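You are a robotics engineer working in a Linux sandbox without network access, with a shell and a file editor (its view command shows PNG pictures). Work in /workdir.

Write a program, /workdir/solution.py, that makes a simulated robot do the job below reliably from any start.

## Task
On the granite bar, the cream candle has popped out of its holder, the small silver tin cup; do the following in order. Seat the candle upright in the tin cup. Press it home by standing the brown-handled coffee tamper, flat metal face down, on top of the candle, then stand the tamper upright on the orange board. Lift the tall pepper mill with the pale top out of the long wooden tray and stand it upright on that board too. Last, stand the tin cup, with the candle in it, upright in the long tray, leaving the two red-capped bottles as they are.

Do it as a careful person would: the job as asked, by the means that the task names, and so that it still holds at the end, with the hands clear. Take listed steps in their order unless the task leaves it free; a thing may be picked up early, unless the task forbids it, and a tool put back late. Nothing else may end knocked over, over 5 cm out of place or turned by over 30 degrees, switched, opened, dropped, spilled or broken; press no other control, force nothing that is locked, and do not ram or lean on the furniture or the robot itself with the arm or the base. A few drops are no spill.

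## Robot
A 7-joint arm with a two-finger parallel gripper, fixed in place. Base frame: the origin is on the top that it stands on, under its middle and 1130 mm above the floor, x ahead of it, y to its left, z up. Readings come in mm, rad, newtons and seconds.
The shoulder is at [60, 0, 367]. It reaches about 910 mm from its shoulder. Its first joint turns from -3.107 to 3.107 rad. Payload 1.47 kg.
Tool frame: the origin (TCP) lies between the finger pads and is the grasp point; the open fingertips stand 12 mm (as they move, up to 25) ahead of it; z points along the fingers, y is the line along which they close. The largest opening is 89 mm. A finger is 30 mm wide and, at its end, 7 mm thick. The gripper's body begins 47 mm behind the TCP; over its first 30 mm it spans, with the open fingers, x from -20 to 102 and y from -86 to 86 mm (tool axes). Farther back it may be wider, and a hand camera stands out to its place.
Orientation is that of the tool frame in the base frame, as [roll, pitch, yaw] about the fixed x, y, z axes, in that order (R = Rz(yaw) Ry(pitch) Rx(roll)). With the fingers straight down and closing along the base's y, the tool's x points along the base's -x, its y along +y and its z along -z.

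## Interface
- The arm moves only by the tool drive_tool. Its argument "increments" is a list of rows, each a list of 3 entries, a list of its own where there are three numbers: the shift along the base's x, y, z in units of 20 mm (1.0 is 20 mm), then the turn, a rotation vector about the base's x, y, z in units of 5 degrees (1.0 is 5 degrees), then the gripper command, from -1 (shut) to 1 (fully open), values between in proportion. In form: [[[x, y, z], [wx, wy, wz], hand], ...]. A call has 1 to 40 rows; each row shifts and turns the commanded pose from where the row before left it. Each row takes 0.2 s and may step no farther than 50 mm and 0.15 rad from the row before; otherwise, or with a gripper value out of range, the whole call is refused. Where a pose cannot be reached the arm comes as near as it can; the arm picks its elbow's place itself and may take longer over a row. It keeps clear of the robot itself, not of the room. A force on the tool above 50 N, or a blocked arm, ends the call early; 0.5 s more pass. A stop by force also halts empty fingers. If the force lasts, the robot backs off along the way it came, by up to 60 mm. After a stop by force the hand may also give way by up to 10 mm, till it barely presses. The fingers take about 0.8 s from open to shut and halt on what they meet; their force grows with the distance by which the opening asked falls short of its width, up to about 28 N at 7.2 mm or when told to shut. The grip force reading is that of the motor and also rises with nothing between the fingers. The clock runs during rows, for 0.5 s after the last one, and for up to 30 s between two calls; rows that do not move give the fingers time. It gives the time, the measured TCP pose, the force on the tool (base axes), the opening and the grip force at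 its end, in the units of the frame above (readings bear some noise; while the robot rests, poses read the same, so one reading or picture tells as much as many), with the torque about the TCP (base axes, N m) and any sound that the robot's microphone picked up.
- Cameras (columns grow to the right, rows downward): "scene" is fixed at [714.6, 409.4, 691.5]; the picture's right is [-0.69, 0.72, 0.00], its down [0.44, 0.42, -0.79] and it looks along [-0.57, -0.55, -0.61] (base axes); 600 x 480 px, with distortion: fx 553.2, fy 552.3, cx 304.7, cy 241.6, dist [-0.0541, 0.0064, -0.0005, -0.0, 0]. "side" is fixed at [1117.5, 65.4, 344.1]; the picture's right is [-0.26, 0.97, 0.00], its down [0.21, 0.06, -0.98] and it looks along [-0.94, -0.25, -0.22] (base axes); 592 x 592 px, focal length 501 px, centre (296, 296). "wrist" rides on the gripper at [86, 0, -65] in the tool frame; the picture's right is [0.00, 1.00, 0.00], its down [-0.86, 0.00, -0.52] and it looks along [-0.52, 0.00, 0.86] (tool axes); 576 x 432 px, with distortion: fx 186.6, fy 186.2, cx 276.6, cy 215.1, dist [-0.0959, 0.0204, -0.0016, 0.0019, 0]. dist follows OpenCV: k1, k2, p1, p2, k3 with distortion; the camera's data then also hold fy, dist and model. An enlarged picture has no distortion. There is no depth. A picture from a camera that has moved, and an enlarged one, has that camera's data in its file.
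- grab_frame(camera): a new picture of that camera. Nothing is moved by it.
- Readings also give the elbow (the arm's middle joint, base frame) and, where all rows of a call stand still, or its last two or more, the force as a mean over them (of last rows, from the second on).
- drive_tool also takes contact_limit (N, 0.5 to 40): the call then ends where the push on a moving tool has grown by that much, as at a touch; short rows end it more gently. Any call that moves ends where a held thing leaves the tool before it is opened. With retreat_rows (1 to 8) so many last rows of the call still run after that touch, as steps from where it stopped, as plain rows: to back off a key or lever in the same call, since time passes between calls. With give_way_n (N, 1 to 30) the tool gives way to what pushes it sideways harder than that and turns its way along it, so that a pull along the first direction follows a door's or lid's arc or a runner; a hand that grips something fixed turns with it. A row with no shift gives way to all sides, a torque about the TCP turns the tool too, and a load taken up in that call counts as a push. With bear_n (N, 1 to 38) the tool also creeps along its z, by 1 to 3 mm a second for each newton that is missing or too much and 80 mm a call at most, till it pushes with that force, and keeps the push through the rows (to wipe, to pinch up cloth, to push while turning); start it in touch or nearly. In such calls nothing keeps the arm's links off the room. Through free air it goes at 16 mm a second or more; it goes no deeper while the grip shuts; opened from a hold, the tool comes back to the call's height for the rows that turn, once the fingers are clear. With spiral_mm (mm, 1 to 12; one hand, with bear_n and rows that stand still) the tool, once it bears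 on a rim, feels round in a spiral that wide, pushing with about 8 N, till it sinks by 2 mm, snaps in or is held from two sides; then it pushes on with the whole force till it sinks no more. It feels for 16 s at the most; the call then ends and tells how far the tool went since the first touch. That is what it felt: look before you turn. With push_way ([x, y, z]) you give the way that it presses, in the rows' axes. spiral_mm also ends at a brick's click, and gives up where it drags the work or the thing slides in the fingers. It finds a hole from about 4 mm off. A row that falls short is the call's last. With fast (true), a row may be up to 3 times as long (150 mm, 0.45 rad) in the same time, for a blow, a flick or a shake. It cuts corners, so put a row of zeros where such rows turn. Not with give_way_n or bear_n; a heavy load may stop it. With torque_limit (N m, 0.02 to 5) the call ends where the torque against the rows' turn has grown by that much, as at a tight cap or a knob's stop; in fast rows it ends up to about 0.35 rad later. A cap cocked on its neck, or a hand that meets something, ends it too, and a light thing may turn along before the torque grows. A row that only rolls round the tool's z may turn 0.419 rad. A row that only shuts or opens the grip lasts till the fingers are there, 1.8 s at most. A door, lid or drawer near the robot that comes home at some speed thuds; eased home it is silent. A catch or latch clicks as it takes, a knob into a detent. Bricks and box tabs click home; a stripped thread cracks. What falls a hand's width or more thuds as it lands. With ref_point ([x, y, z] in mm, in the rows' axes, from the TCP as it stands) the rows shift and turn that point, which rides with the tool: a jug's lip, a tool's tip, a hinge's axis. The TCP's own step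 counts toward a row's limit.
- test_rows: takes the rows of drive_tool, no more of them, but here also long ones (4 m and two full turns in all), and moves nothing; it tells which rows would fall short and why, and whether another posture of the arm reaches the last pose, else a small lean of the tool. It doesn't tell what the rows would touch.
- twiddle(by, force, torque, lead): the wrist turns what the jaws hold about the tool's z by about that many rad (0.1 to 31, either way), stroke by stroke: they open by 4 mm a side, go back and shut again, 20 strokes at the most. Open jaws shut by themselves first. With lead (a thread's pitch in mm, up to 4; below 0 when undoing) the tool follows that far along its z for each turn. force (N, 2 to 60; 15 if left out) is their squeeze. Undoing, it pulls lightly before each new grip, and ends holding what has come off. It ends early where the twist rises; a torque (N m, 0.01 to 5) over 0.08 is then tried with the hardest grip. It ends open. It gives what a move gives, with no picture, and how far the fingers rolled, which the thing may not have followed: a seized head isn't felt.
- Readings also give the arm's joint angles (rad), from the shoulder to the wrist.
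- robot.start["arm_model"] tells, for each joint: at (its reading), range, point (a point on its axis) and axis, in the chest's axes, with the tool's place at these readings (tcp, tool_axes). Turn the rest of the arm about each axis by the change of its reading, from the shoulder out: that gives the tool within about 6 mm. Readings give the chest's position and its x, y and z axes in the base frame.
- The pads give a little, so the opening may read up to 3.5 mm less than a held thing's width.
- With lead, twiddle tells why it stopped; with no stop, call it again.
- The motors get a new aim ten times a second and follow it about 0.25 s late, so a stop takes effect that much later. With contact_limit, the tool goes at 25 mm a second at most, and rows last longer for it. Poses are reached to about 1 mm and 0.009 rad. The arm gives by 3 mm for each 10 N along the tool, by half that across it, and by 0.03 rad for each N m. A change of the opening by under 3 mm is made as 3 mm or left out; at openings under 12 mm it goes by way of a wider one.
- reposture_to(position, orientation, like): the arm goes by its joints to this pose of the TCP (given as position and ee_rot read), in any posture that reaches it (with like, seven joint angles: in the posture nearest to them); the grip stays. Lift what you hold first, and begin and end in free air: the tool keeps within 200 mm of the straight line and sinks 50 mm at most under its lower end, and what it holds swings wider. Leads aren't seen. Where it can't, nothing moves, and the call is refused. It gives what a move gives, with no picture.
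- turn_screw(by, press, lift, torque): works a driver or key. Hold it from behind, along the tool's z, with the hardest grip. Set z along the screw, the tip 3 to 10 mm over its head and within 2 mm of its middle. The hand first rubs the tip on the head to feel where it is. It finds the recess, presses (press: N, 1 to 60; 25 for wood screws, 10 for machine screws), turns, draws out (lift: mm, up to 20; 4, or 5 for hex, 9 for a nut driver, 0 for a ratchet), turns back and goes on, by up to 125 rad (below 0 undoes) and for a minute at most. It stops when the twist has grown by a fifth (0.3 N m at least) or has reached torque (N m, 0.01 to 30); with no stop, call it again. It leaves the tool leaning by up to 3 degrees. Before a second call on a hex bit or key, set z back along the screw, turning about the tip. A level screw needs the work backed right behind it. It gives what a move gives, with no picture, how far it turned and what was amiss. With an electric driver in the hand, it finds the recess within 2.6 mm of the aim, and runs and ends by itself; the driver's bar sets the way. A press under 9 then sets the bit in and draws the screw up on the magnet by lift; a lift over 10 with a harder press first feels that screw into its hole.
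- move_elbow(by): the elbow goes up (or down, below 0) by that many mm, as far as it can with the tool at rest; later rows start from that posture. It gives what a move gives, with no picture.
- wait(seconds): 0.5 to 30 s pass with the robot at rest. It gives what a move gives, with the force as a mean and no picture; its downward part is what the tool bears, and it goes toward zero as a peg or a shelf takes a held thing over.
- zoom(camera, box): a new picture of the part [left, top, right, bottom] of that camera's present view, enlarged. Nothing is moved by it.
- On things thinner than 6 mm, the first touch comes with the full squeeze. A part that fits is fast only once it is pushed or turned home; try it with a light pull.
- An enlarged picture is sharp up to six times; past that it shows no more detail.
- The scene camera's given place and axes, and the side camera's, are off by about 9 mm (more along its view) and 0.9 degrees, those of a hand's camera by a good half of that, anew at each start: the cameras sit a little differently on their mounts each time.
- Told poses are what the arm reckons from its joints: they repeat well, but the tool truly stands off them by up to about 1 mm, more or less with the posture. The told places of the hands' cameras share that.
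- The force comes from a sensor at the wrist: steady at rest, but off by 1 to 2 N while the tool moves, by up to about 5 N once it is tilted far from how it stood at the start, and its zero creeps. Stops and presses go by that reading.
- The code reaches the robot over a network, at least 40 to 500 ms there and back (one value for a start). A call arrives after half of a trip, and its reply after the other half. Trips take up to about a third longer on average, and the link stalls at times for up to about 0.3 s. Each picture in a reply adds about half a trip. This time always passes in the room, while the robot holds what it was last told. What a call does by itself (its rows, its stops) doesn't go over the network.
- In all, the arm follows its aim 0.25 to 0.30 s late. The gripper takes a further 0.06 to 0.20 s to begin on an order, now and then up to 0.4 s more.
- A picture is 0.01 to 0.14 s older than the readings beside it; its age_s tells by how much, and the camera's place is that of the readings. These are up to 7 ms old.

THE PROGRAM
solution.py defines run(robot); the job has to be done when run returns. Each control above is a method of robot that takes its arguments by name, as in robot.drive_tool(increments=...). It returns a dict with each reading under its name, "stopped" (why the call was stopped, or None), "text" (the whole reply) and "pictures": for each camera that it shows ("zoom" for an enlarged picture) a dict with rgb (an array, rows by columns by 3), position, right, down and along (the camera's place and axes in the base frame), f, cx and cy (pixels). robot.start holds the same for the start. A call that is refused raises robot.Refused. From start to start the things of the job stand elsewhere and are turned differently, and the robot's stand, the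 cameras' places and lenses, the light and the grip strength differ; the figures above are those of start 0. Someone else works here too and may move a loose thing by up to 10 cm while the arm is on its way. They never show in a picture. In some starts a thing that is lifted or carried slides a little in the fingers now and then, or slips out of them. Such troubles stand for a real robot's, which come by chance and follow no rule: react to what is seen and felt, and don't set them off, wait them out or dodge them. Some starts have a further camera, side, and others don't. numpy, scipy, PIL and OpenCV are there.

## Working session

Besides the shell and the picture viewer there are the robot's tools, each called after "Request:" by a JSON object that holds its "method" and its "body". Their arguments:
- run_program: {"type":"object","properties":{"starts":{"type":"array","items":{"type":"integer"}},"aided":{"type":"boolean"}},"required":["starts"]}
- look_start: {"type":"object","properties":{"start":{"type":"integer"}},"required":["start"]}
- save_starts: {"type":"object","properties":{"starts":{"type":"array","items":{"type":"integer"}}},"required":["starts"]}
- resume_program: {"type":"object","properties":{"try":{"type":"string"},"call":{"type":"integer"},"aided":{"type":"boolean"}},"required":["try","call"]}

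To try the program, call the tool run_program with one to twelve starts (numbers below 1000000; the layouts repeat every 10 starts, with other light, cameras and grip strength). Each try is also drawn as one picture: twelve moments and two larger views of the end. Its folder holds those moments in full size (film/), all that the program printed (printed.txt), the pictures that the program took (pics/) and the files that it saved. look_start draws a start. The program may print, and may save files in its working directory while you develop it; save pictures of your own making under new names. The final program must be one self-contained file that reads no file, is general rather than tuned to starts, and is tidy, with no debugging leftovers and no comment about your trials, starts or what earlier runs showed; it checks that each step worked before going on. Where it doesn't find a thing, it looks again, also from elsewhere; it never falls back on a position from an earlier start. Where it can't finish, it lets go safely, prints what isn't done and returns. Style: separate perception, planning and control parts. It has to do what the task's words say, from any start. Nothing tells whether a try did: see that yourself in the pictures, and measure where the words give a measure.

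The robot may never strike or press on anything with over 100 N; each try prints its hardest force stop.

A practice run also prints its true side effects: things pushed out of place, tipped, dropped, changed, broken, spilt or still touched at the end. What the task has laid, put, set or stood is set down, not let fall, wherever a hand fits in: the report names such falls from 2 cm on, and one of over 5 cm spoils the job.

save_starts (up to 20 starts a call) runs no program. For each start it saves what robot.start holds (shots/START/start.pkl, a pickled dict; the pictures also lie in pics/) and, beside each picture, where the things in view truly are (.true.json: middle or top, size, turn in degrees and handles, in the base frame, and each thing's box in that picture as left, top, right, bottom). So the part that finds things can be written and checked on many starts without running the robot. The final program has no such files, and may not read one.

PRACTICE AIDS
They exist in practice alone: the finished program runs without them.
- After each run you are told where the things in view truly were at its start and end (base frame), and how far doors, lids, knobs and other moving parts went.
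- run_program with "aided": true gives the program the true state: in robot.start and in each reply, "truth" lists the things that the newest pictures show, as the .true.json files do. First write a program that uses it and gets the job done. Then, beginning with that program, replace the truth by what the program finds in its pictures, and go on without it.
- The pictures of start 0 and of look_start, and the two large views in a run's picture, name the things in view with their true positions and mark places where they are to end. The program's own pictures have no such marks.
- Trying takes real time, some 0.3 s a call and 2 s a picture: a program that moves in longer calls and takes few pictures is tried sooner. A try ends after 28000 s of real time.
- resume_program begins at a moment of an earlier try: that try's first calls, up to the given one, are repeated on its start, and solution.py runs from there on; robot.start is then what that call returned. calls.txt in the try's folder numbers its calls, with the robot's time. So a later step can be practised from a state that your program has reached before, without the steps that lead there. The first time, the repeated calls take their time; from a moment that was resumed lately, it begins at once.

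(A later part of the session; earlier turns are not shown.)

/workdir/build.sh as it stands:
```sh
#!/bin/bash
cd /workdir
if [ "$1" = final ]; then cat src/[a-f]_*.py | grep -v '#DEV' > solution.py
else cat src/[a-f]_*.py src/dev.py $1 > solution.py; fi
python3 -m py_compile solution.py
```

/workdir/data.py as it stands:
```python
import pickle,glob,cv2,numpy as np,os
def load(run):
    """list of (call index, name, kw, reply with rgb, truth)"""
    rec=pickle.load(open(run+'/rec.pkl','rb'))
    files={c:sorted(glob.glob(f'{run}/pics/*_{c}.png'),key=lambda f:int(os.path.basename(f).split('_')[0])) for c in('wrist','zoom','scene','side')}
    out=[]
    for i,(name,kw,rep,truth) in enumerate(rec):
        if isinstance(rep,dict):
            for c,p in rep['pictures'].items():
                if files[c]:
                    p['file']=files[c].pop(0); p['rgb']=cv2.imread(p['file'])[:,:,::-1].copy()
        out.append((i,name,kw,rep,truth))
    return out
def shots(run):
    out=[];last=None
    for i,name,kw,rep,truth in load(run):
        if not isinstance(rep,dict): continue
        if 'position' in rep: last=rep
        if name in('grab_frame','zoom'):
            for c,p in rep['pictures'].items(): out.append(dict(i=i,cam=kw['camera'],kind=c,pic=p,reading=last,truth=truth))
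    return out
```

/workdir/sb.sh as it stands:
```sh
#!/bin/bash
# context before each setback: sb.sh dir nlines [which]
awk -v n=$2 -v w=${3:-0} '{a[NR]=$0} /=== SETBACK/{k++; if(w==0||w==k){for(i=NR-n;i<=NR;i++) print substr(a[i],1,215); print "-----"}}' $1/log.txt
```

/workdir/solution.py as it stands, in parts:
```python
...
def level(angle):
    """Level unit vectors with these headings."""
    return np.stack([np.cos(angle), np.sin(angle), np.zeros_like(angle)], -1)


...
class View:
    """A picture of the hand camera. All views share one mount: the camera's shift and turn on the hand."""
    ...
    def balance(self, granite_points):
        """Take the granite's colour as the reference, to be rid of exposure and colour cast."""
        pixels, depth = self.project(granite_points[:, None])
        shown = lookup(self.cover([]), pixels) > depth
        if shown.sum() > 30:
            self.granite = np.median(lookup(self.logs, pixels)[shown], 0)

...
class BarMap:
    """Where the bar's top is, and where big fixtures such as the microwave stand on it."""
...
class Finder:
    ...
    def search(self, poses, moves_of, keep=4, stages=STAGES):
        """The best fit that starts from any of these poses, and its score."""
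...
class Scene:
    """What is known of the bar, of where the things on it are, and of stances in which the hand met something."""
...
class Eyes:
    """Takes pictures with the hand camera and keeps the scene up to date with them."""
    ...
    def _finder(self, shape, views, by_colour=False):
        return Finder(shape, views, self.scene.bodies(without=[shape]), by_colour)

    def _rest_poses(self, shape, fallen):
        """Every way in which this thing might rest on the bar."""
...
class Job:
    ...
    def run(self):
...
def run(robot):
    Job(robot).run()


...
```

Request:
{"method": "run_program", "body": {"starts": [0,1,2,3,4,5,6,7,8], "aided": true}}

```text
start 0: the program ran to its end; ended at 812 s after 379 calls; force stops 0; side effects: none; picture: runs/011_start0/film.png
truly, at the start (base frame, mm): candle middle [435.0, -144.0, 35.0], turned -54.0 degrees; tin cup middle [219.0, -171.0, 25.0], turned -12.0 degrees; tamper middle [371.0, 135.0, 43.0], turned 56.0 degrees; orange board middle [340.0, -10.0, 2.0], turned 90.0 degrees; pepper pot middle [271.0, -400.0, 136.0], turned 90.0 degrees; wooden tray middle [270.0, -480.0, 31.0], turned 90.0 degrees; vinegar bottle middle [271.0, -495.0, 130.0], turned -105.0 degrees; straw mat middle [301.0, -468.0, 2.0], its own corners [[403.0, -703.0, 2.0], [401.0, -246.0, 2.0], [204.0, -237.0, 2.0], [206.0, -694.0, 2.0]], 100% lying open; vinegar bottle middle [271.0, -575.0, 130.0], turned -143.0 degrees
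truly, at the end (base frame, mm): candle middle [270.0, -396.0, 51.0], turned -29.0 degrees; tin cup middle [270.0, -396.0, 38.0], turned 19.0 degrees; tamper middle [430.0, 25.0, 47.0], turned 52.0 degrees; orange board middle [340.0, -10.0, 2.0], turned 90.0 degrees; pepper pot middle [320.0, -10.0, 128.0], turned 86.0 degrees; wooden tray middle [271.0, -482.0, 31.0], turned 90.0 degrees; microwave power dial middle [398.0, 321.0, 212.0], turned to 180.0 degrees (shut 0.0, open 180.0); microwave timer dial middle [398.0, 321.0, 106.0], turned to -0.0 degrees (shut 0.0, open 300.0); microwave door middle [159.0, 348.0, 154.0], turned to 0.0 degrees (shut 0.0, open 100.0); rice packet middle [173.0, 490.0, 384.0], turned 0.0 degrees; dark plate middle [125.0, 490.0, 303.0], turned 90.0 degrees; salt packet middle [90.0, 490.0, 384.0], turned 0.0 degrees
truly, parts that move: microwave power dial turns from 0 (shut) to 180 (open) degrees: 180 at the start, 180 to 180 on the way, 180 at the end; microwave timer dial turns from 0 (shut) to 300 (open) degrees: -0 at the start, -0 to -0 on the way, -0 at the end; microwave door turns from 0 (shut) to 100 (open) degrees: 0 at the start, 0 to 0 on the way, 0 at the end; bottle cooler right lid slides from 0 (shut) to 470 (open) mm: 0 at the start, 0 to 0 on the way, 0 at the end; bottle cooler left lid slides from 0 (shut) to 470 (open) mm: 460 at the start, 460 to 460 on the way, 460 at the end; microwave turntable turns from 0 (shut) to 90 (open) degrees: 0 at the start, 0 to 0 on the way, 0 at the end
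Setback: test drop
Setback: the cup with the candle is not where it was
Setback: the cup with the candle is not where it was
Setback: the cup with the candle is not where it was
Setback: the cup with the candle is not where it was
Setback: the cup with the candle is not where it was
Setback: the cup with the candle is not where it was
Setback: the cup with the candle is not where it was
Setback: the cup with the candle is not where it was
Setback: the cup with the candle is not where it was
The job is done.

start 1: the program ran to its end; ended at 583 s after 254 calls; force stops 0; side effects: none; picture: runs/011_start1/film.png
truly, at the start (base frame, mm): candle middle [466.0, -248.0, 35.0], turned 126.0 degrees; tin cup middle [118.0, -263.0, 25.0], turned 137.0 degrees; tamper middle [418.0, 211.0, 43.0], turned 102.0 degrees; orange board middle [294.0, 11.0, 2.0], turned -71.0 degrees; pepper pot middle [271.0, -400.0, 136.0], turned 90.0 degrees; wooden tray middle [270.0, -480.0, 31.0], turned 90.0 degrees; vinegar bottle middle [271.0, -495.0, 130.0], turned -105.0 degrees
truly, at the end (base frame, mm): candle middle [294.0, -127.0, 35.0], turned 132.0 degrees; tin cup middle [118.0, -263.0, 25.0], turned 137.0 degrees; tamper middle [418.0, 211.0, 43.0], turned 102.0 degrees; orange board middle [294.0, 11.0, 2.0], turned -71.0 degrees; pepper pot middle [271.0, -400.0, 136.0], turned 90.0 degrees; wooden tray middle [270.0, -480.0, 31.0], turned 90.0 degrees; vinegar bottle middle [271.0, -495.0, 130.0], turned -105.0 degrees
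truly, parts that move: microwave power dial turns from 0 (shut) to 180 (open) degrees: 180 at the start, 180 to 180 on the way, 180 at the end; microwave timer dial turns from 0 (shut) to 300 (open) degrees: -0 at the start, -0 to -0 on the way, -0 at the end; microwave door turns from 0 (shut) to 100 (open) degrees: 0 at the start, 0 to 0 on the way, 0 at the end; bottle cooler left lid slides from 0 (shut) to 470 (open) mm: 460 at the start, 460 to 460 on the way, 460 at the end; bottle cooler right lid slides from 0 (shut) to 470 (open) mm: 0 at the start, 0 to 0 on the way, 0 at the end
Setback: test drop
Setback: the cup with the candle is not where it was
Setback: the cup with the candle is not where it was
Setback: the cup with the candle is not where it was
Setback: the cup with the candle is not where it was
Setback: the cup with the candle is not where it was
Setback: the cup with the candle is not where it was
Setback: the cup with the candle is not where it was
Setback: the cup with the candle is not where it was
Setback: the cup with the candle is not where it was
Setback: the cup with the candle is not where it was
Setback: the cup with the candle is not where it was
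Setback: the cup with the candle is not where it was
Not done: press the candle home with the tamper; stand the tamper on the board; stand the pepper mill on the board; stand the cup with the candle in the tray

start 2: the program ran to its end; ended at 611 s after 330 calls; force stops 0; side effects: none; picture: runs/011_start2/film.png
truly, at the start (base frame, mm): candle middle [442.0, -283.0, 35.0], turned -21.0 degrees; tin cup middle [108.0, -209.0, 25.0], turned 178.0 degrees; tamper middle [377.0, 188.0, 43.0], turned -125.0 degrees; orange board middle [340.0, -10.0, 2.0], turned 90.0 degrees; pepper pot middle [271.0, -400.0, 136.0], turned 90.0 degrees; wooden tray middle [270.0, -480.0, 31.0], turned 90.0 degrees; vinegar bottle middle [271.0, -495.0, 130.0], turned -105.0 degrees; straw mat middle [301.0, -468.0, 2.0], its own corners [[403.0, -703.0, 2.0], [401.0, -246.0, 2.0], [204.0, -237.0, 2.0], [206.0, -694.0, 2.0]], 100% lying open; vinegar bottle middle [271.0, -575.0, 130.0], turned -143.0 degrees
truly, at the end (base frame, mm): candle middle [269.0, -395.0, 52.0], turned 55.0 degrees; tin cup middle [269.0, -395.0, 38.0], turned -107.0 degrees; tamper middle [430.0, 25.0, 47.0], turned -121.0 degrees; orange board middle [340.0, -10.0, 2.0], turned 90.0 degrees; pepper pot middle [316.0, -10.0, 128.0], turned 90.0 degrees; wooden tray middle [270.0, -481.0, 31.0], turned 90.0 degrees; microwave power dial middle [399.0, 320.0, 212.0], turned to 180.0 degrees (shut 0.0, open 180.0); microwave timer dial middle [399.0, 320.0, 106.0], turned to -0.0 degrees (shut 0.0, open 300.0); microwave door middle [159.0, 348.0, 154.0], turned to 0.0 degrees (shut 0.0, open 100.0); tea box middle [365.0, 500.0, 375.0], turned 10.0 degrees; rice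 packet middle [173.0, 490.0, 384.0], turned 0.0 degrees; dark plate middle [125.0, 490.0, 303.0], turned 90.0 degrees; salt packet middle [90.0, 490.0, 384.0], turned 0.0 degrees
truly, parts that move: microwave power dial turns from 0 (shut) to 180 (open) degrees: 180 at the start, 180 to 180 on the way, 180 at the end; microwave timer dial turns from 0 (shut) to 300 (open) degrees: -0 at the start, -0 to -0 on the way, -0 at the end; microwave door turns from 0 (shut) to 100 (open) degrees: 0 at the start, 0 to 0 on the way, 0 at the end; bottle cooler left lid slides from 0 (shut) to 470 (open) mm: 460 at the start, 460 to 460 on the way, 460 at the end; bottle cooler right lid slides from 0 (shut) to 470 (open) mm: 0 at the start, 0 to 0 on the way, 0 at the end; microwave turntable turns from 0 (shut) to 90 (open) degrees: 0 at the start, 0 to 0 on the way, 0 at the end
Setback: test drop
The job is done.

start 3: the program ran to its end; ended at 605 s after 355 calls; force stops 0; side effects: none; picture: runs/011_start3/film.png
truly, at the start (base frame, mm): candle middle [391.0, -143.0, 35.0], turned -54.0 degrees; tin cup middle [132.0, -199.0, 25.0], turned 60.0 degrees; tamper middle [371.0, 182.0, 43.0], turned 143.0 degrees; orange board middle [340.0, -10.0, 2.0], turned 90.0 degrees; pepper pot middle [274.0, -374.0, 136.0], turned -93.0 degrees; wooden tray middle [270.0, -480.0, 31.0], turned 90.0 degrees; microwave power dial middle [398.0, 321.0, 212.0], turned to 180.0 degrees (shut 0.0, open 180.0); microwave timer dial middle [398.0, 321.0, 106.0], turned to -0.0 degrees (shut 0.0, open 300.0)
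truly, at the end (base frame, mm): candle middle [271.0, -396.0, 51.0], turned 21.0 degrees; tin cup middle [271.0, -396.0, 38.0], turned 136.0 degrees; tamper middle [438.0, 45.0, 47.0], turned 138.0 degrees; orange board middle [346.0, 21.0, 2.0], turned 84.0 degrees; pepper pot middle [301.0, 26.0, 128.0], turned -91.0 degrees; wooden tray middle [271.0, -482.0, 31.0], turned 90.0 degrees; microwave power dial middle [398.0, 321.0, 212.0], turned to 180.0 degrees (shut 0.0, open 180.0); microwave timer dial middle [398.0, 321.0, 106.0], turned to -0.0 degrees (shut 0.0, open 300.0); microwave door middle [159.0, 348.0, 154.0], turned to 0.0 degrees (shut 0.0, open 100.0); tea box middle [365.0, 500.0, 375.0], turned 10.0 degrees; rice packet middle [173.0, 490.0, 384.0], turned 0.0 degrees; dark plate middle [125.0, 490.0, 303.0], turned 90.0 degrees; salt packet middle [90.0, 490.0, 384.0], turned 0.0 degrees
truly, parts that move: microwave power dial turns from 0 (shut) to 180 (open) degrees: 180 at the start, 180 to 180 on the way, 180 at the end; microwave timer dial turns from 0 (shut) to 300 (open) degrees: -0 at the start, -0 to -0 on the way, -0 at the end; microwave door turns from 0 (shut) to 100 (open) degrees: 0 at the start, 0 to 0 on the way, 0 at the end; bottle cooler right lid slides from 0 (shut) to 470 (open) mm: 0 at the start, 0 to 0 on the way, 0 at the end; bottle cooler left lid slides from 0 (shut) to 470 (open) mm: 460 at the start, 460 to 460 on the way, 460 at the end; microwave turntable turns from 0 (shut) to 90 (open) degrees: 0 at the start, 0 to 0 on the way, 0 at the end
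Setback: the pepper mill slid in the fingers
Setback: the pepper mill slid in the fingers
Setback: test drop
Setback: the cup with the candle slid in the fingers
The job is done.

start 4: the program ran to its end; ended at 616 s after 293 calls; force stops 0; side effects: pepper mill tipped; picture: runs/011_start4/film.png
truly, at the start (base frame, mm): candle middle [462.0, -231.0, 35.0], turned -142.0 degrees; tin cup middle [123.0, -215.0, 25.0], turned -8.0 degrees; tamper middle [439.0, 240.0, 43.0], turned 75.0 degrees; orange board middle [310.0, 10.0, 2.0], turned -61.0 degrees; pepper pot middle [271.0, -400.0, 136.0], turned 90.0 degrees; wooden tray middle [270.0, -480.0, 31.0], turned 90.0 degrees; microwave power dial middle [398.0, 321.0, 212.0], turned to 180.0 degrees (shut 0.0, open 180.0); microwave timer dial middle [398.0, 321.0, 106.0], turned to -0.0 degrees (shut 0.0, open 300.0); microwave door middle [159.0, 348.0, 154.0], turned to 0.0 degrees (shut 0.0, open 100.0); tea box middle [365.0, 500.0, 375.0], turned 10.0 degrees
truly, at the end (base frame, mm): candle middle [124.0, -216.0, 39.0], turned -143.0 degrees; tin cup middle [124.0, -216.0, 25.0], turned -8.0 degrees; tamper middle [375.0, 86.0, 47.0], turned 73.0 degrees; orange board middle [310.0, 10.0, 2.0], turned -61.0 degrees; pepper pot middle [309.0, 7.0, 35.0], turned -176.0 degrees; wooden tray middle [270.0, -481.0, 31.0], turned 90.0 degrees; microwave power dial middle [398.0, 321.0, 212.0], turned to 180.0 degrees (shut 0.0, open 180.0); microwave timer dial middle [398.0, 321.0, 106.0], turned to -0.0 degrees (shut 0.0, open 300.0); microwave door middle [159.0, 348.0, 154.0], turned to 0.0 degrees (shut 0.0, open 100.0); tea box middle [365.0, 500.0, 375.0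], turned 10.0 degrees; rice packet middle [173.0, 490.0, 384.0], turned 0.0 degrees; dark plate middle [125.0, 490.0, 303.0], turned 90.0 degrees; salt packet middle [90.0, 490.0, 384.0], turned 0.0 degrees
truly, parts that move: microwave power dial turns from 0 (shut) to 180 (open) degrees: 180 at the start, 180 to 180 on the way, 180 at the end; microwave timer dial turns from 0 (shut) to 300 (open) degrees: -0 at the start, -0 to -0 on the way, -0 at the end; microwave door turns from 0 (shut) to 100 (open) degrees: 0 at the start, 0 to 0 on the way, 0 at the end; bottle cooler right lid slides from 0 (shut) to 470 (open) mm: 0 at the start, 0 to 0 on the way, 0 at the end; bottle cooler left lid slides from 0 (shut) to 470 (open) mm: 460 at the start, 460 to 460 on the way, 460 at the end
Setback: test drop
Setback: the hand finds no clear way to where it is needed
Setback: the hand finds no clear way to where it is needed
Setback: the hand finds no clear way to where it is needed
Setback: the hand finds no clear way to where it is needed
Setback: the hand finds no clear way to where it is needed
Setback: the hand finds no clear way to where it is needed
Setback: the hand finds no clear way to where it is needed
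Setback: the hand finds no clear way to where it is needed
Setback: the hand finds no clear way to where it is needed
Setback: the hand finds no clear way to where it is needed
Setback: the hand finds no clear way to where it is needed
Setback: the hand finds no clear way to where it is needed
Not done: stand the pepper mill up again; stand the pepper mill on the board; stand the cup with the candle in the tray

start 5: the program ran to its end; ended at 481 s after 217 calls; force stops 0; side effects: none; picture: runs/011_start5/film.png
truly, at the start (base frame, mm): candle middle [455.0, -35.0, 35.0], turned 132.0 degrees; tin cup middle [347.0, -58.0, 25.0], turned 41.0 degrees; tamper middle [380.0, 380.0, 43.0], turned -55.0 degrees; orange board middle [282.0, 175.0, 2.0], turned 83.0 degrees; pepper pot middle [271.0, -300.0, 136.0], turned 90.0 degrees; wooden tray middle [270.0, -380.0, 31.0], turned 90.0 degrees; vinegar bottle middle [271.0, -395.0, 130.0], turned -105.0 degrees; vinegar bottle middle [271.0, -475.0, 130.0], turned -143.0 degrees; straw mat middle [301.0, -368.0, 2.0], its own corners [[403.0, -603.0, 2.0], [401.0, -146.0, 2.0], [204.0, -137.0, 2.0], [206.0, -594.0, 2.0]], 100% lying open
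truly, at the end (base frame, mm): candle middle [273.0, -295.0, 52.0], turned 130.0 degrees; tin cup middle [273.0, -295.0, 38.0], turned 38.0 degrees; tamper middle [226.0, 219.0, 47.0], turned -3.0 degrees; orange board middle [282.0, 175.0, 2.0], turned 83.0 degrees; pepper pot middle [336.0, 169.0, 128.0], turned 90.0 degrees; wooden tray middle [270.0, -381.0, 31.0], turned 90.0 degrees; microwave power dial middle [398.0, 421.0, 212.0], turned to 180.0 degrees (shut 0.0, open 180.0); microwave door middle [159.0, 448.0, 154.0], turned to 0.0 degrees (shut 0.0, open 100.0); microwave timer dial middle [398.0, 421.0, 106.0], turned to -0.0 degrees (shut 0.0, open 300.0); rice packet middle [173.0, 590.0, 384.0], turned 0.0 degrees; dark plate middle [125.0, 590.0, 303.0], turned 90.0 degrees; salt packet middle [90.0, 590.0, 384.0], turned 0.0 degrees
truly, parts that move: microwave power dial turns from 0 (shut) to 180 (open) degrees: 180 at the start, 180 to 180 on the way, 180 at the end; microwave timer dial turns from 0 (shut) to 300 (open) degrees: -0 at the start, -0 to -0 on the way, -0 at the end; microwave door turns from 0 (shut) to 100 (open) degrees: 0 at the start, 0 to 0 on the way, 0 at the end; bottle cooler right lid slides from 0 (shut) to 470 (open) mm: 0 at the start, 0 to 0 on the way, 0 at the end; bottle cooler left lid slides from 0 (shut) to 470 (open) mm: 460 at the start, 460 to 460 on the way, 460 at the end; microwave turntable turns from 0 (shut) to 90 (open) degrees: 0 at the start, 0 to 0 on the way, 0 at the end
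Setback: test drop
The job is done.

start 6: the program ran to its end; ended at 365 s after 206 calls; force stops 0; side effects: none; picture: runs/011_start6/film.png
truly, at the start (base frame, mm): candle middle [465.0, -220.0, 35.0], turned 107.0 degrees; tin cup middle [192.0, -146.0, 25.0], turned -100.0 degrees; tamper middle [400.0, 214.0, 43.0], turned -135.0 degrees; orange board middle [300.0, 26.0, 2.0], turned -94.0 degrees; pepper pot middle [271.0, -400.0, 136.0], turned 90.0 degrees; wooden tray middle [270.0, -480.0, 31.0], turned 90.0 degrees; vinegar bottle middle [271.0, -495.0, 130.0], turned -105.0 degrees; vinegar bottle middle [271.0, -575.0, 130.0], turned -143.0 degrees; straw mat middle [301.0, -468.0, 2.0], its own corners [[403.0, -703.0, 2.0], [401.0, -246.0, 2.0], [204.0, -237.0, 2.0], [206.0, -694.0, 2.0]], 100% lying open
truly, at the end (base frame, mm): candle middle [273.0, -392.0, 52.0], turned 140.0 degrees; tin cup middle [273.0, -393.0, 38.0], turned -46.0 degrees; tamper middle [395.0, 59.0, 47.0], turned -135.0 degrees; orange board middle [300.0, 26.0, 2.0], turned -94.0 degrees; pepper pot middle [281.0, 31.0, 128.0], turned 104.0 degrees; wooden tray middle [270.0, -481.0, 31.0], turned 90.0 degrees; microwave power dial middle [398.0, 321.0, 212.0], turned to 180.0 degrees (shut 0.0, open 180.0); microwave timer dial middle [398.0, 321.0, 106.0], turned to -0.0 degrees (shut 0.0, open 300.0); microwave door middle [159.0, 348.0, 154.0], turned to 0.0 degrees (shut 0.0, open 100.0); tea box middle [365.0, 500.0, 375.0], turned 10.0 degrees; rice packet middle [173.0, 490.0, 384.0], turned 0.0 degrees; dark plate middle [125.0, 490.0, 303.0], turned 90.0 degrees; salt packet middle [90.0, 490.0, 384.0], turned 0.0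 degrees
truly, parts that move: microwave power dial turns from 0 (shut) to 180 (open) degrees: 180 at the start, 180 to 180 on the way, 180 at the end; microwave timer dial turns from 0 (shut) to 300 (open) degrees: -0 at the start, -0 to -0 on the way, -0 at the end; microwave door turns from 0 (shut) to 100 (open) degrees: 0 at the start, 0 to 0 on the way, 0 at the end; bottle cooler right lid slides from 0 (shut) to 470 (open) mm: 0 at the start, 0 to 0 on the way, 0 at the end; bottle cooler left lid slides from 0 (shut) to 470 (open) mm: 460 at the start, 460 to 460 on the way, 460 at the end; microwave turntable turns from 0 (shut) to 90 (open) degrees: 0 at the start, 0 to 0 on the way, 0 at the end
Setback: test drop
The job is done.

start 7: the program ran to its end; ended at 619 s after 267 calls; force stops 0; side effects: tamper tipped; tamper was dropped, not set down; tamper was not pressed home; tamper was let fall 11 cm into its place; picture: runs/011_start7/film.png
truly, at the start (base frame, mm): candle middle [450.0, -80.0, 35.0], turned 90.0 degrees; tin cup middle [461.0, -187.0, 25.0], turned -41.0 degrees; tamper middle [401.0, 313.0, 43.0], turned 59.0 degrees; orange board middle [371.0, 89.0, 2.0], turned -92.0 degrees; pepper pot middle [271.0, -300.0, 136.0], turned 90.0 degrees; wooden tray middle [270.0, -380.0, 31.0], turned 90.0 degrees; vinegar bottle middle [271.0, -395.0, 130.0], turned -105.0 degrees; straw mat middle [301.0, -368.0, 2.0], its own corners [[403.0, -603.0, 2.0], [401.0, -146.0, 2.0], [204.0, -137.0, 2.0], [206.0, -594.0, 2.0]], 100% lying open
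truly, at the end (base frame, mm): candle middle [469.0, -184.0, 41.0], turned 99.0 degrees; tin cup middle [471.0, -183.0, 25.0], turned -34.0 degrees; tamper middle [387.0, -258.0, 23.0], turned -110.0 degrees; orange board middle [371.0, 89.0, 2.0], turned -92.0 degrees; pepper pot middle [271.0, -300.0, 136.0], turned 90.0 degrees; wooden tray middle [270.0, -380.0, 31.0], turned 90.0 degrees; microwave power dial middle [398.0, 421.0, 212.0], turned to 180.0 degrees (shut 0.0, open 180.0); microwave door middle [159.0, 448.0, 154.0], turned to 0.0 degrees (shut 0.0, open 100.0); microwave timer dial middle [398.0, 421.0, 106.0], turned to -0.0 degrees (shut 0.0, open 300.0); rice packet middle [173.0, 590.0, 384.0], turned 0.0 degrees; dark plate middle [125.0, 590.0, 303.0], turned 90.0 degrees; salt packet middle [90.0, 590.0, 384.0], turned 0.0 degrees
truly, parts that move: microwave power dial turns from 0 (shut) to 180 (open) degrees: 180 at the start, 180 to 180 on the way, 180 at the end; microwave timer dial turns from 0 (shut) to 300 (open) degrees: -0 at the start, -0 to -0 on the way, -0 at the end; microwave door turns from 0 (shut) to 100 (open) degrees: 0 at the start, 0 to 0 on the way, 0 at the end; bottle cooler right lid slides from 0 (shut) to 470 (open) mm: 0 at the start, 0 to 0 on the way, 0 at the end; bottle cooler left lid slides from 0 (shut) to 470 (open) mm: 460 at the start, 460 to 460 on the way, 460 at the end; microwave turntable turns from 0 (shut) to 90 (open) degrees: 0 at the start, 0 to 0 on the way, 0 at the end
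Setback: the candle slid in the fingers
Setback: test drop
Setback: the hand finds no clear way to where it is needed
Setback: the hand finds no clear way to where it is needed
Setback: the hand finds no clear way to where it is needed
Setback: the hand finds no clear way to where it is needed
Setback: the hand finds no clear way to where it is needed
Setback: the hand finds no clear way to where it is needed
Setback: the hand finds no clear way to where it is needed
Setback: the hand finds no clear way to where it is needed
Setback: the hand finds no clear way to where it is needed
Setback: the hand finds no clear way to where it is needed
Setback: the hand finds no clear way to where it is needed
Not done: stand the tamper up again; press the candle home with the tamper; stand the tamper on the board; stand the pepper mill on the board; stand the cup with the candle in the tray

start 8: the program ran to its end; ended at 1640 s after 515 calls; force stops 0; side effects: tin cup tipped; tin cup was dropped, not set down; tin cup was not pressed home; picture: runs/011_start8/film.png
truly, at the start (base frame, mm): candle middle [436.0, -45.0, 35.0], turned 154.0 degrees; tin cup middle [302.0, -95.0, 25.0], turned -176.0 degrees; tamper middle [390.0, 316.0, 43.0], turned 131.0 degrees; orange board middle [340.0, 90.0, 2.0], turned 90.0 degrees; pepper pot middle [271.0, -300.0, 136.0], turned 90.0 degrees; wooden tray middle [270.0, -380.0, 31.0], turned 90.0 degrees; vinegar bottle middle [271.0, -395.0, 130.0], turned -105.0 degrees; vinegar bottle middle [271.0, -475.0, 130.0], turned -143.0 degrees; straw mat middle [301.0, -368.0, 2.0], its own corners [[403.0, -603.0, 2.0], [401.0, -146.0, 2.0], [204.0, -137.0, 2.0], [206.0, -594.0, 2.0]], 100% lying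 open; napkin dispenser middle [290.0, -725.0, 75.0], turned 0.0 degrees
truly, at the end (base frame, mm): candle middle [280.0, -293.0, 41.0], turned 103.0 degrees; tin cup middle [264.0, -292.0, 41.0], turned -123.0 degrees; tamper middle [430.0, 126.0, 47.0], turned 132.0 degrees; orange board middle [340.0, 90.0, 2.0], turned 90.0 degrees; pepper pot middle [278.0, 101.0, 128.0], turned 87.0 degrees; wooden tray middle [271.0, -381.0, 31.0], turned 90.0 degrees; vinegar bottle middle [272.0, -395.0, 130.0], turned -105.0 degrees; vinegar bottle middle [271.0, -476.0, 130.0], turned -142.0 degrees; straw mat middle [301.0, -368.0, 2.0], its own corners [[403.0, -603.0, 2.0], [401.0, -146.0, 2.0], [205.0, -137.0, 2.0], [206.0, -593.0, 2.0]], 100% lying open
truly, parts that move: microwave power dial turns from 0 (shut) to 180 (open) degrees: 180 at the start, 180 to 180 on the way, 180 at the end; microwave timer dial turns from 0 (shut) to 300 (open) degrees: -0 at the start, -0 to -0 on the way, -0 at the end; microwave door turns from 0 (shut) to 100 (open) degrees: 0 at the start, 0 to 0 on the way, 0 at the end; bottle cooler right lid slides from 0 (shut) to 470 (open) mm: 0 at the start, 0 to 0 on the way, 0 at the end; bottle cooler left lid slides from 0 (shut) to 470 (open) mm: 460 at the start, 460 to 460 on the way, 460 at the end; microwave turntable turns from 0 (shut) to 90 (open) degrees: 0 at the start, 0 to 0 on the way, 0 at the end
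Setback: the fingers did not shut on the candle
Setback: the pepper mill slid in the fingers
Setback: test drop
Setback: the hand finds no clear way to where it is needed
Setback: the hand finds no clear way to where it is needed
Setback: the cup or the candle is nowhere to be seen
Setback: the cup or the candle is nowhere to be seen
Setback: the hand finds no clear way to where it is needed
Setback: the hand finds no clear way to where it is needed
Setback: the hand finds no clear way to where it is needed
Setback: the tin cup is not where it was
Setback: the cup or the candle is nowhere to be seen
Setback: the hand finds no clear way to where it is needed
Not done: stand the candle up again; stand the tin cup up again; seat the candle in the cup; press the candle home with the tamper; stand the cup with the candle in the tray
```

```bash
cd /workdir && for s in 0 1; do ./sb.sh runs/011_start$s 22 2 | grep -v "drive_" | cut -c1-170; done; grep -h "filled/bare" runs/009*/log.txt runs/010*/log.txt runs/011_start[2-7]/log.txt | sed 's/np.float64//g' | awk '{gsub(/[^0-9. -]/,""); printf "%.2f/%.2f ",$1,$2}'
```

```text
      T pepper pot [271.0, -404.0, 136.0] 1
      T wooden tray [270.0, -481.0, 31.0] 0
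      T pepper pot [272.0, -404.0, 136.0] 0
      T wooden tray [271.0, -481.0, 31.0] 0
find orange board [340.62  -9.56   2.     1.     0.01   0.  ] 0.87 ERR [0.6 0.4 0. ]
find long tray [ 271.72 -483.78   31.     -0.      1.      0.  ] 0.55 ERR [ 0.7 -2.8  0. ]
find bottle [ 272.29 -496.94  130.      0.      0.      1.  ] 0.49 
find bottle [ 273.95 -574.59  130.      0.      0.      1.  ] 0.56 
find pepper mill [ 272.84 -405.33  136.      0.      0.      1.  ] 0.7 ERR [ 0.8 -1.3  0. ]
find tamper [371.11 134.79  42.5    0.     0.     1.  ] 0.7 ERR [ 0.1 -0.2 -0.5]
find cup with the candle [ 363.43 -119.58   37.      0.      0.      1.  ] 0.43 ERR [144.4  51.4   0.3]
    or [ 487.65 -499.56   31.43    0.98   -0.04    0.19] 0.35 ERR [ 257.2 -328.1    4.2]
    or [ 367.88 -496.52   85.39    0.07   -0.99   -0.13] 0.29 ERR [ 148.1 -313.9   61.9]
   filled/bare [np.float64(0.28762089810751185), np.float64(0.22106817761526532)]
=== STEP press the candle home with the tamper
 #68 move_e 0 {'by': 150} t 169.2 [299.9, 109.9, 350.5] F [0.2, 0.0, 0.0] w 88.8 0.1 ['out of reach, approached as far as the arm can: row 1']
  refit cup with the candle 0.28 2.76 ERR [147.2  51.9   0.3]
=== SETBACK the cup with the candle is not where it was
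-----
=== SETBACK test drop
 #74 move_e 0 {'by': 150} t 153.0 [299.8, 109.6, 349.8] F [-0.6, 0.1, 0.4] w 88.8 0.1 ['out of reach, approached as far as the arm can: row 1']
find orange board [294.95  10.16   2.     0.94   0.34   0.  ] 0.89 ERR [ 0.9 -0.8  0. ]
find long tray [ 270.2  -482.06   31.      0.01    1.      0.  ] 0.58 ERR [ 0.2 -2.1  0. ]
find bottle [ 271.86 -496.23  130.      0.      0.      1.  ] 0.56 
find bottle [ 272.33 -574.33  130.      0.      0.      1.  ] 0.61 
find pepper mill [ 271.1  -401.49  136.      0.      0.      1.  ] 0.76 ERR [ 0.1 -1.5  0. ]
find tamper [420.05 210.55  42.5    0.     0.     1.  ] 0.71 ERR [ 2.1 -0.4 -0.5]
find cup with the candle [ 294.65 -127.09   37.      0.      0.      1.  ] 0.44 ERR [176.7 135.9   0.3]
    or [488.52 196.7   31.43   0.98   0.04   0.19] 0.33 ERR [359.  459.2   4.2]
    or [ 320.44 -545.57   73.68    0.99   -0.02   -0.1 ] 0.36 ERR [ 190.8 -282.4   49.9]
   filled/bare [np.float64(0.29764330318276017), np.float64(0.2302029570117533)]
=== STEP press the candle home with the tamper
  refit cup with the candle 0.28 3.44 ERR [178.7 133.1   0.3]
=== SETBACK the cup with the candle is not where it was
-----
0.36/0.34 0.69/0.64 0.71/0.64 0.47/0.44 0.72/0.67 0.48/0.46 0.67/0.61 0.62/0.60 0.72/0.65 0.70/0.64 0.40/0.36 0.64/0.61 0.35/0.29 0.72/0.66 0.68/0.62 0.65/0.59 0.32/0.26 0.66/0.63 0.29/0.24 0.71/0.66 0.45/0.38 0.49/0.44 0.65/0.61 0.62/0.56 0.72/0.65 0.39/0.33 0.39/0.35 0.41/0.35 0.41/0.35 0.39/0.34 0.41/0.37 0.39/0.34 0.40/0.34 0.43/0.40 0.41/0.36 0.41/0.36 0.39/0.34 0.66/0.61 0.42/0.36 0.61/0.60 0.55/0.56 0.56/0.57 0.56/0.55 0.54/0.55 0.55/0.56 0.55/0.56 0.55/0.55 0.56/0.56 0.56/0.56 0.55/0.55 0.55/0.56 
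```

```bash
cd /workdir && nproc && cat > cases.py <<'E'
"""capture the inputs of each look round of the given runs into tmp/cases; load(path, S) rebuilds them with new code"""
import sys,os,pickle,types,numpy as np,cv2,glob
from data import load as load_run
class Stop(BaseException): pass
def capture(run,limit=4):
    rec=load_run(run); code=open(run+'/solution.py').read(); name=os.path.basename(run)
    class R:
        class Refused(Exception): pass
        start=rec[0][3]; n=0
        def __getattr__(s,nm):
            def call(**kw):
                R.n+=1
                if R.n>=len(rec): raise Stop()
                assert rec[R.n][1]==nm,(run,R.n,rec[R.n][1],nm)
                if isinstance(rec[R.n][3],str): raise R.Refused(rec[R.n][3])
                return rec[R.n][3]
            return call
    os.makedirs('/workdir/tmp/cases',exist_ok=True); os.makedirs('/workdir/tmp/rp'+name,exist_ok=True); os.chdir('/workdir/tmp/rp'+name)
    mod=types.ModuleType('sol'); sys.modules['sol']=mod; ns=mod.__dict__; exec(compile(code,'sol','exec'),ns); ns['print']=lambda *a,**k:None
    vi=mod.View.__init__
    def init(s,p,m,h): s.pic={k:v for k,v in p.items() if k!='rgb'}; vi(s,p,m,h)
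    mod.View.__init__=init
    fa=mod.Eyes.find_all; seen=[]
    def find_all(s,views,may_have_fallen):
        if not any(views is v for v in seen) and may_have_fallen or not may_have_fallen and len(views)>5:
            if may_have_fallen: seen.append(views)
            pickle.dump(dict(views=[(v.pic,v.hand) for v in views],mount=s.mount.copy(),bar=dict(s.scene.bar.__dict__),truth=rec[R.n][4],fallen=may_have_fallen),open(f'/workdir/tmp/cases/{name}_{R.n:03d}.pkl','wb'))
            if len(seen)>=limit: raise Stop()
        return fa(s,views,may_have_fallen)
    mod.Eyes.find_all=find_all
    ns['SPY']=ns['_Spy'](R())
    try: ns['Job'](ns['SPY']).run()
    except Stop: pass
    except AssertionError as e: print('diverged',e)
    os.chdir('/workdir')
def load(path,S):
    c=pickle.load(open(path,'rb')); sc=S.Scene(); sc.bar=S.BarMap.__new__(S.BarMap); sc.bar.__dict__.update(c['bar'])
    eyes=S.Eyes(None,None,sc); eyes.mount=c['mount']
    views=[S.View(dict(p,rgb=cv2.imread('/workdir/'+p['file'])[:,:,::-1].copy()),eyes.mount,h) for p,h in c['views']]
    for v in views: v.balance(sc.bar.points[sc.bar.granite])
    S.SPY=types.SimpleNamespace(truth=c['truth'])
    return eyes,views,c
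if __name__=='__main__':
    from multiprocessing import Pool
    cv2.setNumThreads(1)
    with Pool(os.cpu_count(),maxtasksperchild=1) as p: p.map(capture,sys.argv[1:],1)
E
time OMP_NUM_THREADS=1 OPENBLAS_NUM_THREADS=1 timeout 570 python3 cases.py runs/010_start* runs/011_start*; ls tmp/cases | wc -l
```

```text
2
58
real	9m30.005s
user	17m4.796s
sys	0m17.245s
```

```bash
cd /workdir && ./sb.sh runs/011_start8 12 1 | cut -c1-200; ./sb.sh runs/011_start3 14 1 | grep -v refit| cut -c1-160;  ./sb.sh runs/011_start3 14 2 | grep -v refit| cut -c1-160
```

```text
 #28 drive_ 1  t 104.5 [462.4, -51.6, 350.0] F [-0.17, 0.16, -0.21] w 72.0 0.0 
  refit orange board 0.83 0.96 ERR [1.9 0.7 0. ]
  refit long tray 0.72 3.9 ERR [ 4.1 -2.6  0. ]
  refit tamper 0.49 1.81 ERR [ 1.5  2.8 -0.5]
  refit candle 0.77 0.34 ERR [0.9 0.3 0. ]
  refit tin cup 0.6 1.51 ERR [ 0.4 -1.8  0.3]
 #30 drive_ 10  t 108.5 [449.9, -48.5, 147.5] F [0.0, 0.2, -0.1] w 72.0 0.0 
  refit candle 0.8 0.8 ERR [0.3 0.5 0. ]
 #33 drive_ 18 {'contact_limit': 6} t 114.7 [436.4, -44.5, 73.2] F [-0.1, 0.2, -0.1] w 72.0 0.1 
      T candle [362.0, -73.0, 35.0] 0
 #34 drive_ 1  t 116.7 [436.4, -44.5, 73.3] F [-0.06, 0.16, -0.02] w 0.0 22.9 
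 #35 drive_ 1  t 118.7 [436.4, -44.5, 73.3] F [-0.01, 0.21, -0.02] w 72.5 0.1 
=== SETBACK the fingers did not shut on the candle
-----
 #133 drive_ 18 {'contact_limit': 6} t 243.8 [272.9, -374.4, 223.3] F [-0.3, -0.1, 0.3] w 88.8 0.0 
 #134 drive_ 1  t 245.9 [273.2, -374.9, 223.2] F [-0.02, -0.37, 0.28] w 63.2 27.9 
      T pepper pot [274.0, -375.0, 136.0] 0
      T wooden tray [270.0, -481.0, 31.0] 0
placings 0.31 [-30.07   0.     0.17]
 #136 test every row is in reach
 #137 drive_ 7  t 249.2 [273.6, -374.2, 290.7] F [-0.3, -0.2, -2.9] w 58.8 27.2 
      T pepper pot [275.0, -373.0, 166.0] 1
      T wooden tray [270.0, -480.0, 31.0] 0
load pepper mill [37.41  0.82  0.44] 0.63 ERR [-0.6 -0.8  0.1]
=== SETBACK the pepper mill slid in the fingers
-----
 #176 drive_ 12  t 320.4 [311.5, -110.5, 230.0] F [-0.7, -4.0, 4.0] w 58.8 27.4 
      T tamper [433.0, 34.0, 47.0] 0
      T pepper pot [311.0, -115.0, 125.0] 3
      T orange board [342.0, 3.0, 2.0] 0
 #177 drive_ 3  t 321.7 [311.5, -110.0, 229.7] F [-1.4, -6.0, 9.5] w 59.2 27.0 
      T tamper [434.0, 36.0, 47.0] 0
      T pepper pot [311.0, -112.0, 124.0] 2
      T orange board [343.0, 7.0, 2.0] 0
 #178 move_e 0 {'by': 150} t 322.7 [311.3, -109.8, 229.7] F [-1.1, -5.8, 9.5] w 59.2 27.7 ['out of reach, approached as far as the arm can: row 1']
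      T pepper pot [312.0, -112.0, 124.0] 2
 #179 drive_ 3  t 324.2 [311.6, -109.6, 229.7] F [-2.3, -7.8, 14.9] w 59.2 27.7 
load pepper mill [19.23  0.74 -0.03] 0.56 ERR [ 0.1  0.8 -0.5]
=== SETBACK the pepper mill slid in the fingers
-----
```

```bash
cd /workdir && sed -n '/ #137 /,/ #190 /p' runs/011_start3/log.txt | grep -E -v "refit|find|T tamper|T wooden|   or|test" | cut -c1-130; grep -h "^load" runs/0{08,09,10,11}_start*/log.txt | grep "\[" | python3 -c "
import sys,re
last=None;out=[]
for l in sys.stdin:
    m=re.match(r'load (.*?) \[\s*(\S+)\s+(\S+)\s+(\S+?)\s*\] (\S+)',l)
    if not m or 'ERR' in m[1]: continue
    v=float(m[2])
    d=v-(last[1] if last and last[0]==m[1] else 0)
    if d>2.5 and v>2.5: out.append('%s %.0f(%.0f,%.0f)'%(m[1][:6],d,float(m[3]),float(m[4])))
    last=(m[1],v)
print(out)"
```

```text
 #137 drive_ 7  t 249.2 [273.6, -374.2, 290.7] F [-0.3, -0.2, -2.9] w 58.8 27.2 
      T pepper pot [275.0, -373.0, 166.0] 1
load pepper mill [37.41  0.82  0.44] 0.63 ERR [-0.6 -0.8  0.1]
=== SETBACK the pepper mill slid in the fingers
 #139 drive_ 1  t 250.7 [273.5, -374.2, 290.4] F [-0.21, -0.08, -2.8] w 58.8 27.5 
placings 0.01 [-30.06  -0.44   0.99]
 #141 drive_ 5  t 253.3 [273.2, -373.9, 328.7] F [-0.2, 0.0, -2.5] w 58.8 27.1 
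      T pepper pot [275.0, -373.0, 204.0] 1
load pepper mill [37.81  0.68  0.2 ] 0.67 ERR [-1.1 -0.9 -0.3]
 #143 drive_ 9  t 256.4 [272.0, -289.7, 328.9] F [-0.2, -0.4, -2.8] w 58.8 27.1 
      T pepper pot [272.0, -288.0, 204.0] 1
load pepper mill [37.97  0.6   0.36] 0.72 ERR [-0.8 -1.4 -0.3]
 #145 drive_ 7  t 259.0 [271.5, -289.5, 264.8] F [-0.2, 0.2, -2.4] w 58.8 26.6 
      T pepper pot [272.0, -288.0, 140.0] 1
load pepper mill [37.45  0.16  0.52] 0.67 ERR [-1.7 -0.7  0.2]
 #147 drive_ 6  t 261.4 [275.3, -243.6, 263.8] F [-0.2, 0.2, -2.7] w 58.8 27.3 
      T pepper pot [275.0, -242.0, 139.0] 1
load pepper mill [37.82  0.37  0.47] 0.65 ERR [-1.2 -0.2 -0.2]
 #149 drive_ 17 {'contact_limit': 4} t 264.4 [275.8, -244.3, 251.7] F [0.0, 0.4, -1.4] w 58.8 27.0 ['stopped in row 9: the force o
      T pepper pot [275.0, -242.0, 127.0] 1
 #150 drive_ 1  t 265.9 [275.9, -244.4, 251.8] F [-0.32, 0.27, -0.27] w 83.2 0.2 
      T pepper pot [274.0, -234.0, 127.0] 2
 #151 drive_ 6  t 267.8 [276.5, -244.4, 350.4] F [-0.1, 0.0, 0.2] w 83.2 0.1 
 #152 drive_ 1  t 268.9 [276.5, -244.5, 350.3] F [-0.07, -0.07, 0.25] w 88.8 0.1 
 #153 drive_ 9  t 271.5 [299.7, -490.4, 349.2] F [-0.3, 0.3, 0.4] w 88.8 0.0 
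 #155 drive_ 8  t 274.1 [299.3, -289.3, 349.9] F [-0.1, 0.2, 0.3] w 88.8 0.2 
 #157 drive_ 8  t 276.7 [300.0, -89.7, 349.9] F [0.4, 0.1, 0.6] w 88.8 0.1 
 #159 drive_ 8  t 279.6 [299.8, 110.8, 350.5] F [-0.3, -0.2, 0.4] w 88.8 0.0 
   filled/bare [np.float64(0.4457903709229166), np.float64(0.38298980341535516)]
=== STEP stand the pepper mill on the board
grasps [(0.3, [-30.0, 0.0, 0.0]), (0.3, [-15.0, 0.0, 0.0]), (0.4, [-45.0, 0.0, 0.0])]
 #162 move_e 0 {'by': 150} t 298.8 [299.9, 110.2, 349.7] F [-0.2, 0.2, 0.4] w 88.8 0.1 ['out of reach, approached as far as the ar
 #163 drive_ 13  t 302.2 [272.7, -234.0, 360.3] F [0.1, 0.2, 0.0] w 88.8 0.0 
 #164 drive_ 1  t 303.1 [273.0, -233.7, 360.4] F [-0.04, 0.25, 0.25] w 88.8 0.1 
 #166 move_e 0 {'by': 150} t 305.0 [273.0, -233.7, 360.3] F [0.1, 0.0, 0.3] w 88.8 0.0 ['out of reach, approached as far as the ar
 #167 drive_ 5  t 306.7 [273.0, -233.1, 284.7] F [-0.1, 0.0, 0.6] w 88.8 0.1 
 #170 drive_ 18 {'contact_limit': 6} t 312.0 [273.7, -231.5, 210.2] F [-0.1, -0.1, 0.3] w 88.8 0.0 
 #171 drive_ 1  t 313.9 [273.7, -231.7, 210.5] F [-0.02, 0.18, 0.63] w 62.8 27.8 
      T pepper pot [274.0, -235.0, 127.0] 2
placings 0.3 [-29.93   0.     0.11]
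 #174 drive_ 4  t 316.5 [273.5, -230.7, 227.0] F [-0.2, 0.1, -2.7] w 62.8 28.2 
      T pepper pot [274.0, -234.0, 143.0] 2
load pepper mill [ 0.29  0.86 -0.46] 0.89 ERR [-0.3  2.2 -3.3]
 #176 drive_ 12  t 320.4 [311.5, -110.5, 230.0] F [-0.7, -4.0, 4.0] w 58.8 27.4 
      T pepper pot [311.0, -115.0, 125.0] 3
      T orange board [342.0, 3.0, 2.0] 0
 #177 drive_ 3  t 321.7 [311.5, -110.0, 229.7] F [-1.4, -6.0, 9.5] w 59.2 27.0 
      T pepper pot [311.0, -112.0, 124.0] 2
      T orange board [343.0, 7.0, 2.0] 0
 #178 move_e 0 {'by': 150} t 322.7 [311.3, -109.8, 229.7] F [-1.1, -5.8, 9.5] w 59.2 27.7 ['out of reach, approached as far as the
      T pepper pot [312.0, -112.0, 124.0] 2
 #179 drive_ 3  t 324.2 [311.6, -109.6, 229.7] F [-2.3, -7.8, 14.9] w 59.2 27.7 
load pepper mill [19.23  0.74 -0.03] 0.56 ERR [ 0.1  0.8 -0.5]
=== SETBACK the pepper mill slid in the fingers
 #181 drive_ 1  t 325.7 [311.6, -109.6, 229.7] F [-2.45, -7.69, 14.72] w 59.2 27.4 
placings 0.0 [-27.9    0.03   0.86]
 #183 drive_ 4  t 328.1 [308.9, -106.0, 237.4] F [-0.1, 0.0, -2.6] w 58.8 26.5 
      T pepper pot [311.0, -103.0, 132.0] 3
      T orange board [346.0, 21.0, 2.0] 0
 #184 drive_ 4  t 329.6 [311.4, -109.9, 246.1] F [-0.4, 0.2, -2.5] w 58.8 27.2 
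      T pepper pot [313.0, -112.0, 141.0] 2
load pepper mill [20.95  0.42  1.66] 0.63 ERR [-0.6  2.9 -2.9]
 #186 drive_ 6  t 332.1 [313.5, -151.7, 247.8] F [-0.2, 0.2, -2.7] w 58.8 27.2 
      T pepper pot [313.0, -152.0, 142.0] 1
load pepper mill [21.19  0.54  1.45] 0.7 ERR [-0.3  2.7 -2.4]
 #188 drive_ 17 {'contact_limit': 4} t 335.5 [313.1, -151.6, 229.5] F [0.0, -0.1, -2.0] w 58.8 27.1 ['stopped in row 11: the force
      T pepper pot [313.0, -152.0, 124.0] 1
 #189 drive_ 1  t 336.8 [313.1, -151.5, 229.5] F [0.03, 0.04, -0.02] w 83.2 0.1 
      T pepper pot [314.0, -153.0, 124.0] 0
 #190 drive_ 7  t 339.0 [314.5, -151.6, 350.6] F [0.2, -0.1, 0.3] w 83.2 0.1 
['tamper 5(0,0)', 'tamper 4(-0,1)', 'cup wi 15(0,1)', 'tamper 6(0,-1)', 'tamper 11(-1,-1)', 'tamper 6(0,-1)', 'cup wi 4(0,-0)', 'candle 4(0,-0)', 'tamper 5(0,1)', 'pepper 37(1,0)', 'pepper 19(1,-0)', 'cup wi 17(-3,-2)', 'cup wi 3(1,-3)', 'tamper 5(0,3)', 'tamper 3(-0,-5)', 'candle 16(-0,-0)', 'tamper 4(0,1)', 'pepper 33(1,-0)', 'pepper 3(1,0)']
```

```bash
cd /workdir && ./build.sh && cat > exp1.py <<'E'
import glob,os,numpy as np,cv2,sys
os.chdir('/workdir/tmp'); sys.path.insert(0,'/workdir')
import solution as S, cases
cv2.setNumThreads(1)
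def one(f):
    eyes,views,c=cases.load(f,S); T=c['truth']
    if not c['fallen']: return
    P=eyes.scene.poses
    for sh,n in ((S.BOARD,'orange board'),(S.TRAY,'wooden tray')): P[sh]=np.r_[T[n]['centre'],S.level(np.radians(T[n]['yaw']+(90 if sh is S.BOARD else 0)))]
    for sh,n in ((S.MILL,'pepper pot'),(S.TAMPER,'tamper')):
        if T[n]['tilt']>10: return
        P[sh]=np.r_[T[n]['centre'],0,0,1.]
    for b,dy in zip(S.BOTTLES,(-15,-95)): P[b]=np.r_[P[S.TRAY][:2]+[1,dy],130,0,0,1]
    tog=np.linalg.norm(np.subtract(T['candle']['centre'],T['tin cup']['centre'])[:2])<20
    s='%s %s tilt %d z%d'%(os.path.basename(f)[1:-4].replace('start',''),'TOG' if tog else 'sep',T['candle']['tilt'],T['candle']['centre'][2])
    for sh,n in ((S.FILLED_CUP,'tin cup'),(S.CUP,'tin cup'),(S.CANDLE,'candle')):
        p,sc=eyes._finder(sh,views,True).search(eyes._rest_poses(sh,False),S.level_moves)
        s+=' | %.2f e%d'%(sc,np.linalg.norm(p[:2]-T[n]['centre'][:2]))
    return s
if __name__=='__main__':
    from multiprocessing import Pool
    with Pool(2) as p: print('\n'.join(x for x in p.map(one,sorted(glob.glob('/workdir/tmp/cases/*.pkl')),1) if x))
E
python3 -c "
import pickle,glob
print(pickle.load(open(glob.glob('tmp/cases/*.pkl')[0],'rb'))['truth']['orange board'])"; time OMP_NUM_THREADS=1 OPENBLAS_NUM_THREADS=1 timeout 570 python3 exp1.py 2>&1 | tail -50
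```

```text
{'name': 'orange board', 'centre': [300.0, 26.0, 2.0], 'size': [190.0, 300.0, 4.0], 'yaw': -94.0, 'tilt': 0, 'foot_top_z': [0.0, 4.0]}
10_10_184 TOG tilt 0 z51 | 0.83 e1 | 0.62 e2 | 0.58 e1
10_11_185 TOG tilt 0 z39 | 0.54 e2 | 0.40 e10 | 0.40 e1
10_11_229 TOG tilt 0 z51 | 0.77 e3 | 0.66 e4 | 0.57 e2
10_12_080 TOG tilt 0 z51 | 0.49 e4 | 0.36 e18 | 0.31 e17
10_12_224 TOG tilt 1 z52 | 0.84 e1 | 0.68 e4 | 0.57 e2
10_15_179 TOG tilt 1 z52 | 0.80 e0 | 0.56 e4 | 0.53 e1
10_17_055 sep tilt 0 z35 | 0.35 e62 | 0.65 e1 | 0.77 e0
10_17_088 sep tilt 0 z35 | 0.34 e57 | 0.63 e0 | 0.79 e0
10_17_245 TOG tilt 1 z52 | 0.78 e1 | 0.51 e4 | 0.51 e2
10_4_099 TOG tilt 0 z51 | 0.42 e13 | 0.36 e15 | 0.32 e20
10_4_238 TOG tilt 0 z51 | 0.79 e4 | 0.62 e6 | 0.56 e2
11_0_067 sep tilt 9 z38 | 0.43 e153 | 0.66 e2 | 0.75 e2
11_0_082 sep tilt 9 z38 | 0.42 e153 | 0.69 e2 | 0.74 e3
11_0_096 sep tilt 9 z38 | 0.44 e153 | 0.66 e2 | 0.75 e3
11_0_115 sep tilt 9 z38 | 0.44 e153 | 0.67 e2 | 0.74 e1
11_1_022 sep tilt 0 z35 | 0.35 e351 | 0.56 e2 | 0.75 e2
11_1_080 sep tilt 0 z35 | 0.44 e222 | 0.59 e2 | 0.87 e1
11_1_094 sep tilt 0 z35 | 0.43 e222 | 0.62 e3 | 0.88 e1
11_1_108 sep tilt 0 z35 | 0.44 e222 | 0.58 e3 | 0.88 e1
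11_2_128 TOG tilt 0 z50 | 0.43 e3 | 0.30 e16 | 0.30 e16
11_2_330 TOG tilt 1 z52 | 0.84 e0 | 0.68 e2 | 0.55 e1
11_3_160 TOG tilt 0 z39 | 0.57 e2 | 0.46 e4 | 0.41 e1
11_3_201 TOG tilt 0 z39 | 0.63 e2 | 0.51 e3 | 0.45 e0
11_3_280 TOG tilt 5 z41 | 0.78 e0 | 0.70 e1 | 0.62 e2
11_3_315 TOG tilt 0 z39 | 0.76 e2 | 0.65 e3 | 0.63 e1
11_5_060 sep tilt 0 z86 | 0.41 e3 | 0.52 e3 | 0.29 e0
11_5_217 TOG tilt 1 z52 | 0.79 e0 | 0.56 e3 | 0.51 e1
11_6_022 sep tilt 0 z35 | 0.37 e282 | 0.58 e3 | 0.73 e0
11_6_062 TOG tilt 6 z48 | 0.56 e3 | 0.44 e5 | 0.37 e13
11_6_206 TOG tilt 1 z52 | 0.75 e2 | 0.65 e5 | 0.59 e1
11_7_061 sep tilt 0 z35 | 0.32 e107 | 0.72 e1 | 0.84 e0
11_8_048 sep tilt 0 z35 | 0.36 e67 | 0.75 e2 | 0.86 e1
11_8_178 TOG tilt 0 z39 | 0.69 e2 | 0.57 e1 | 0.57 e1
real	0m53.123s
user	1m40.618s
sys	0m1.439s
```

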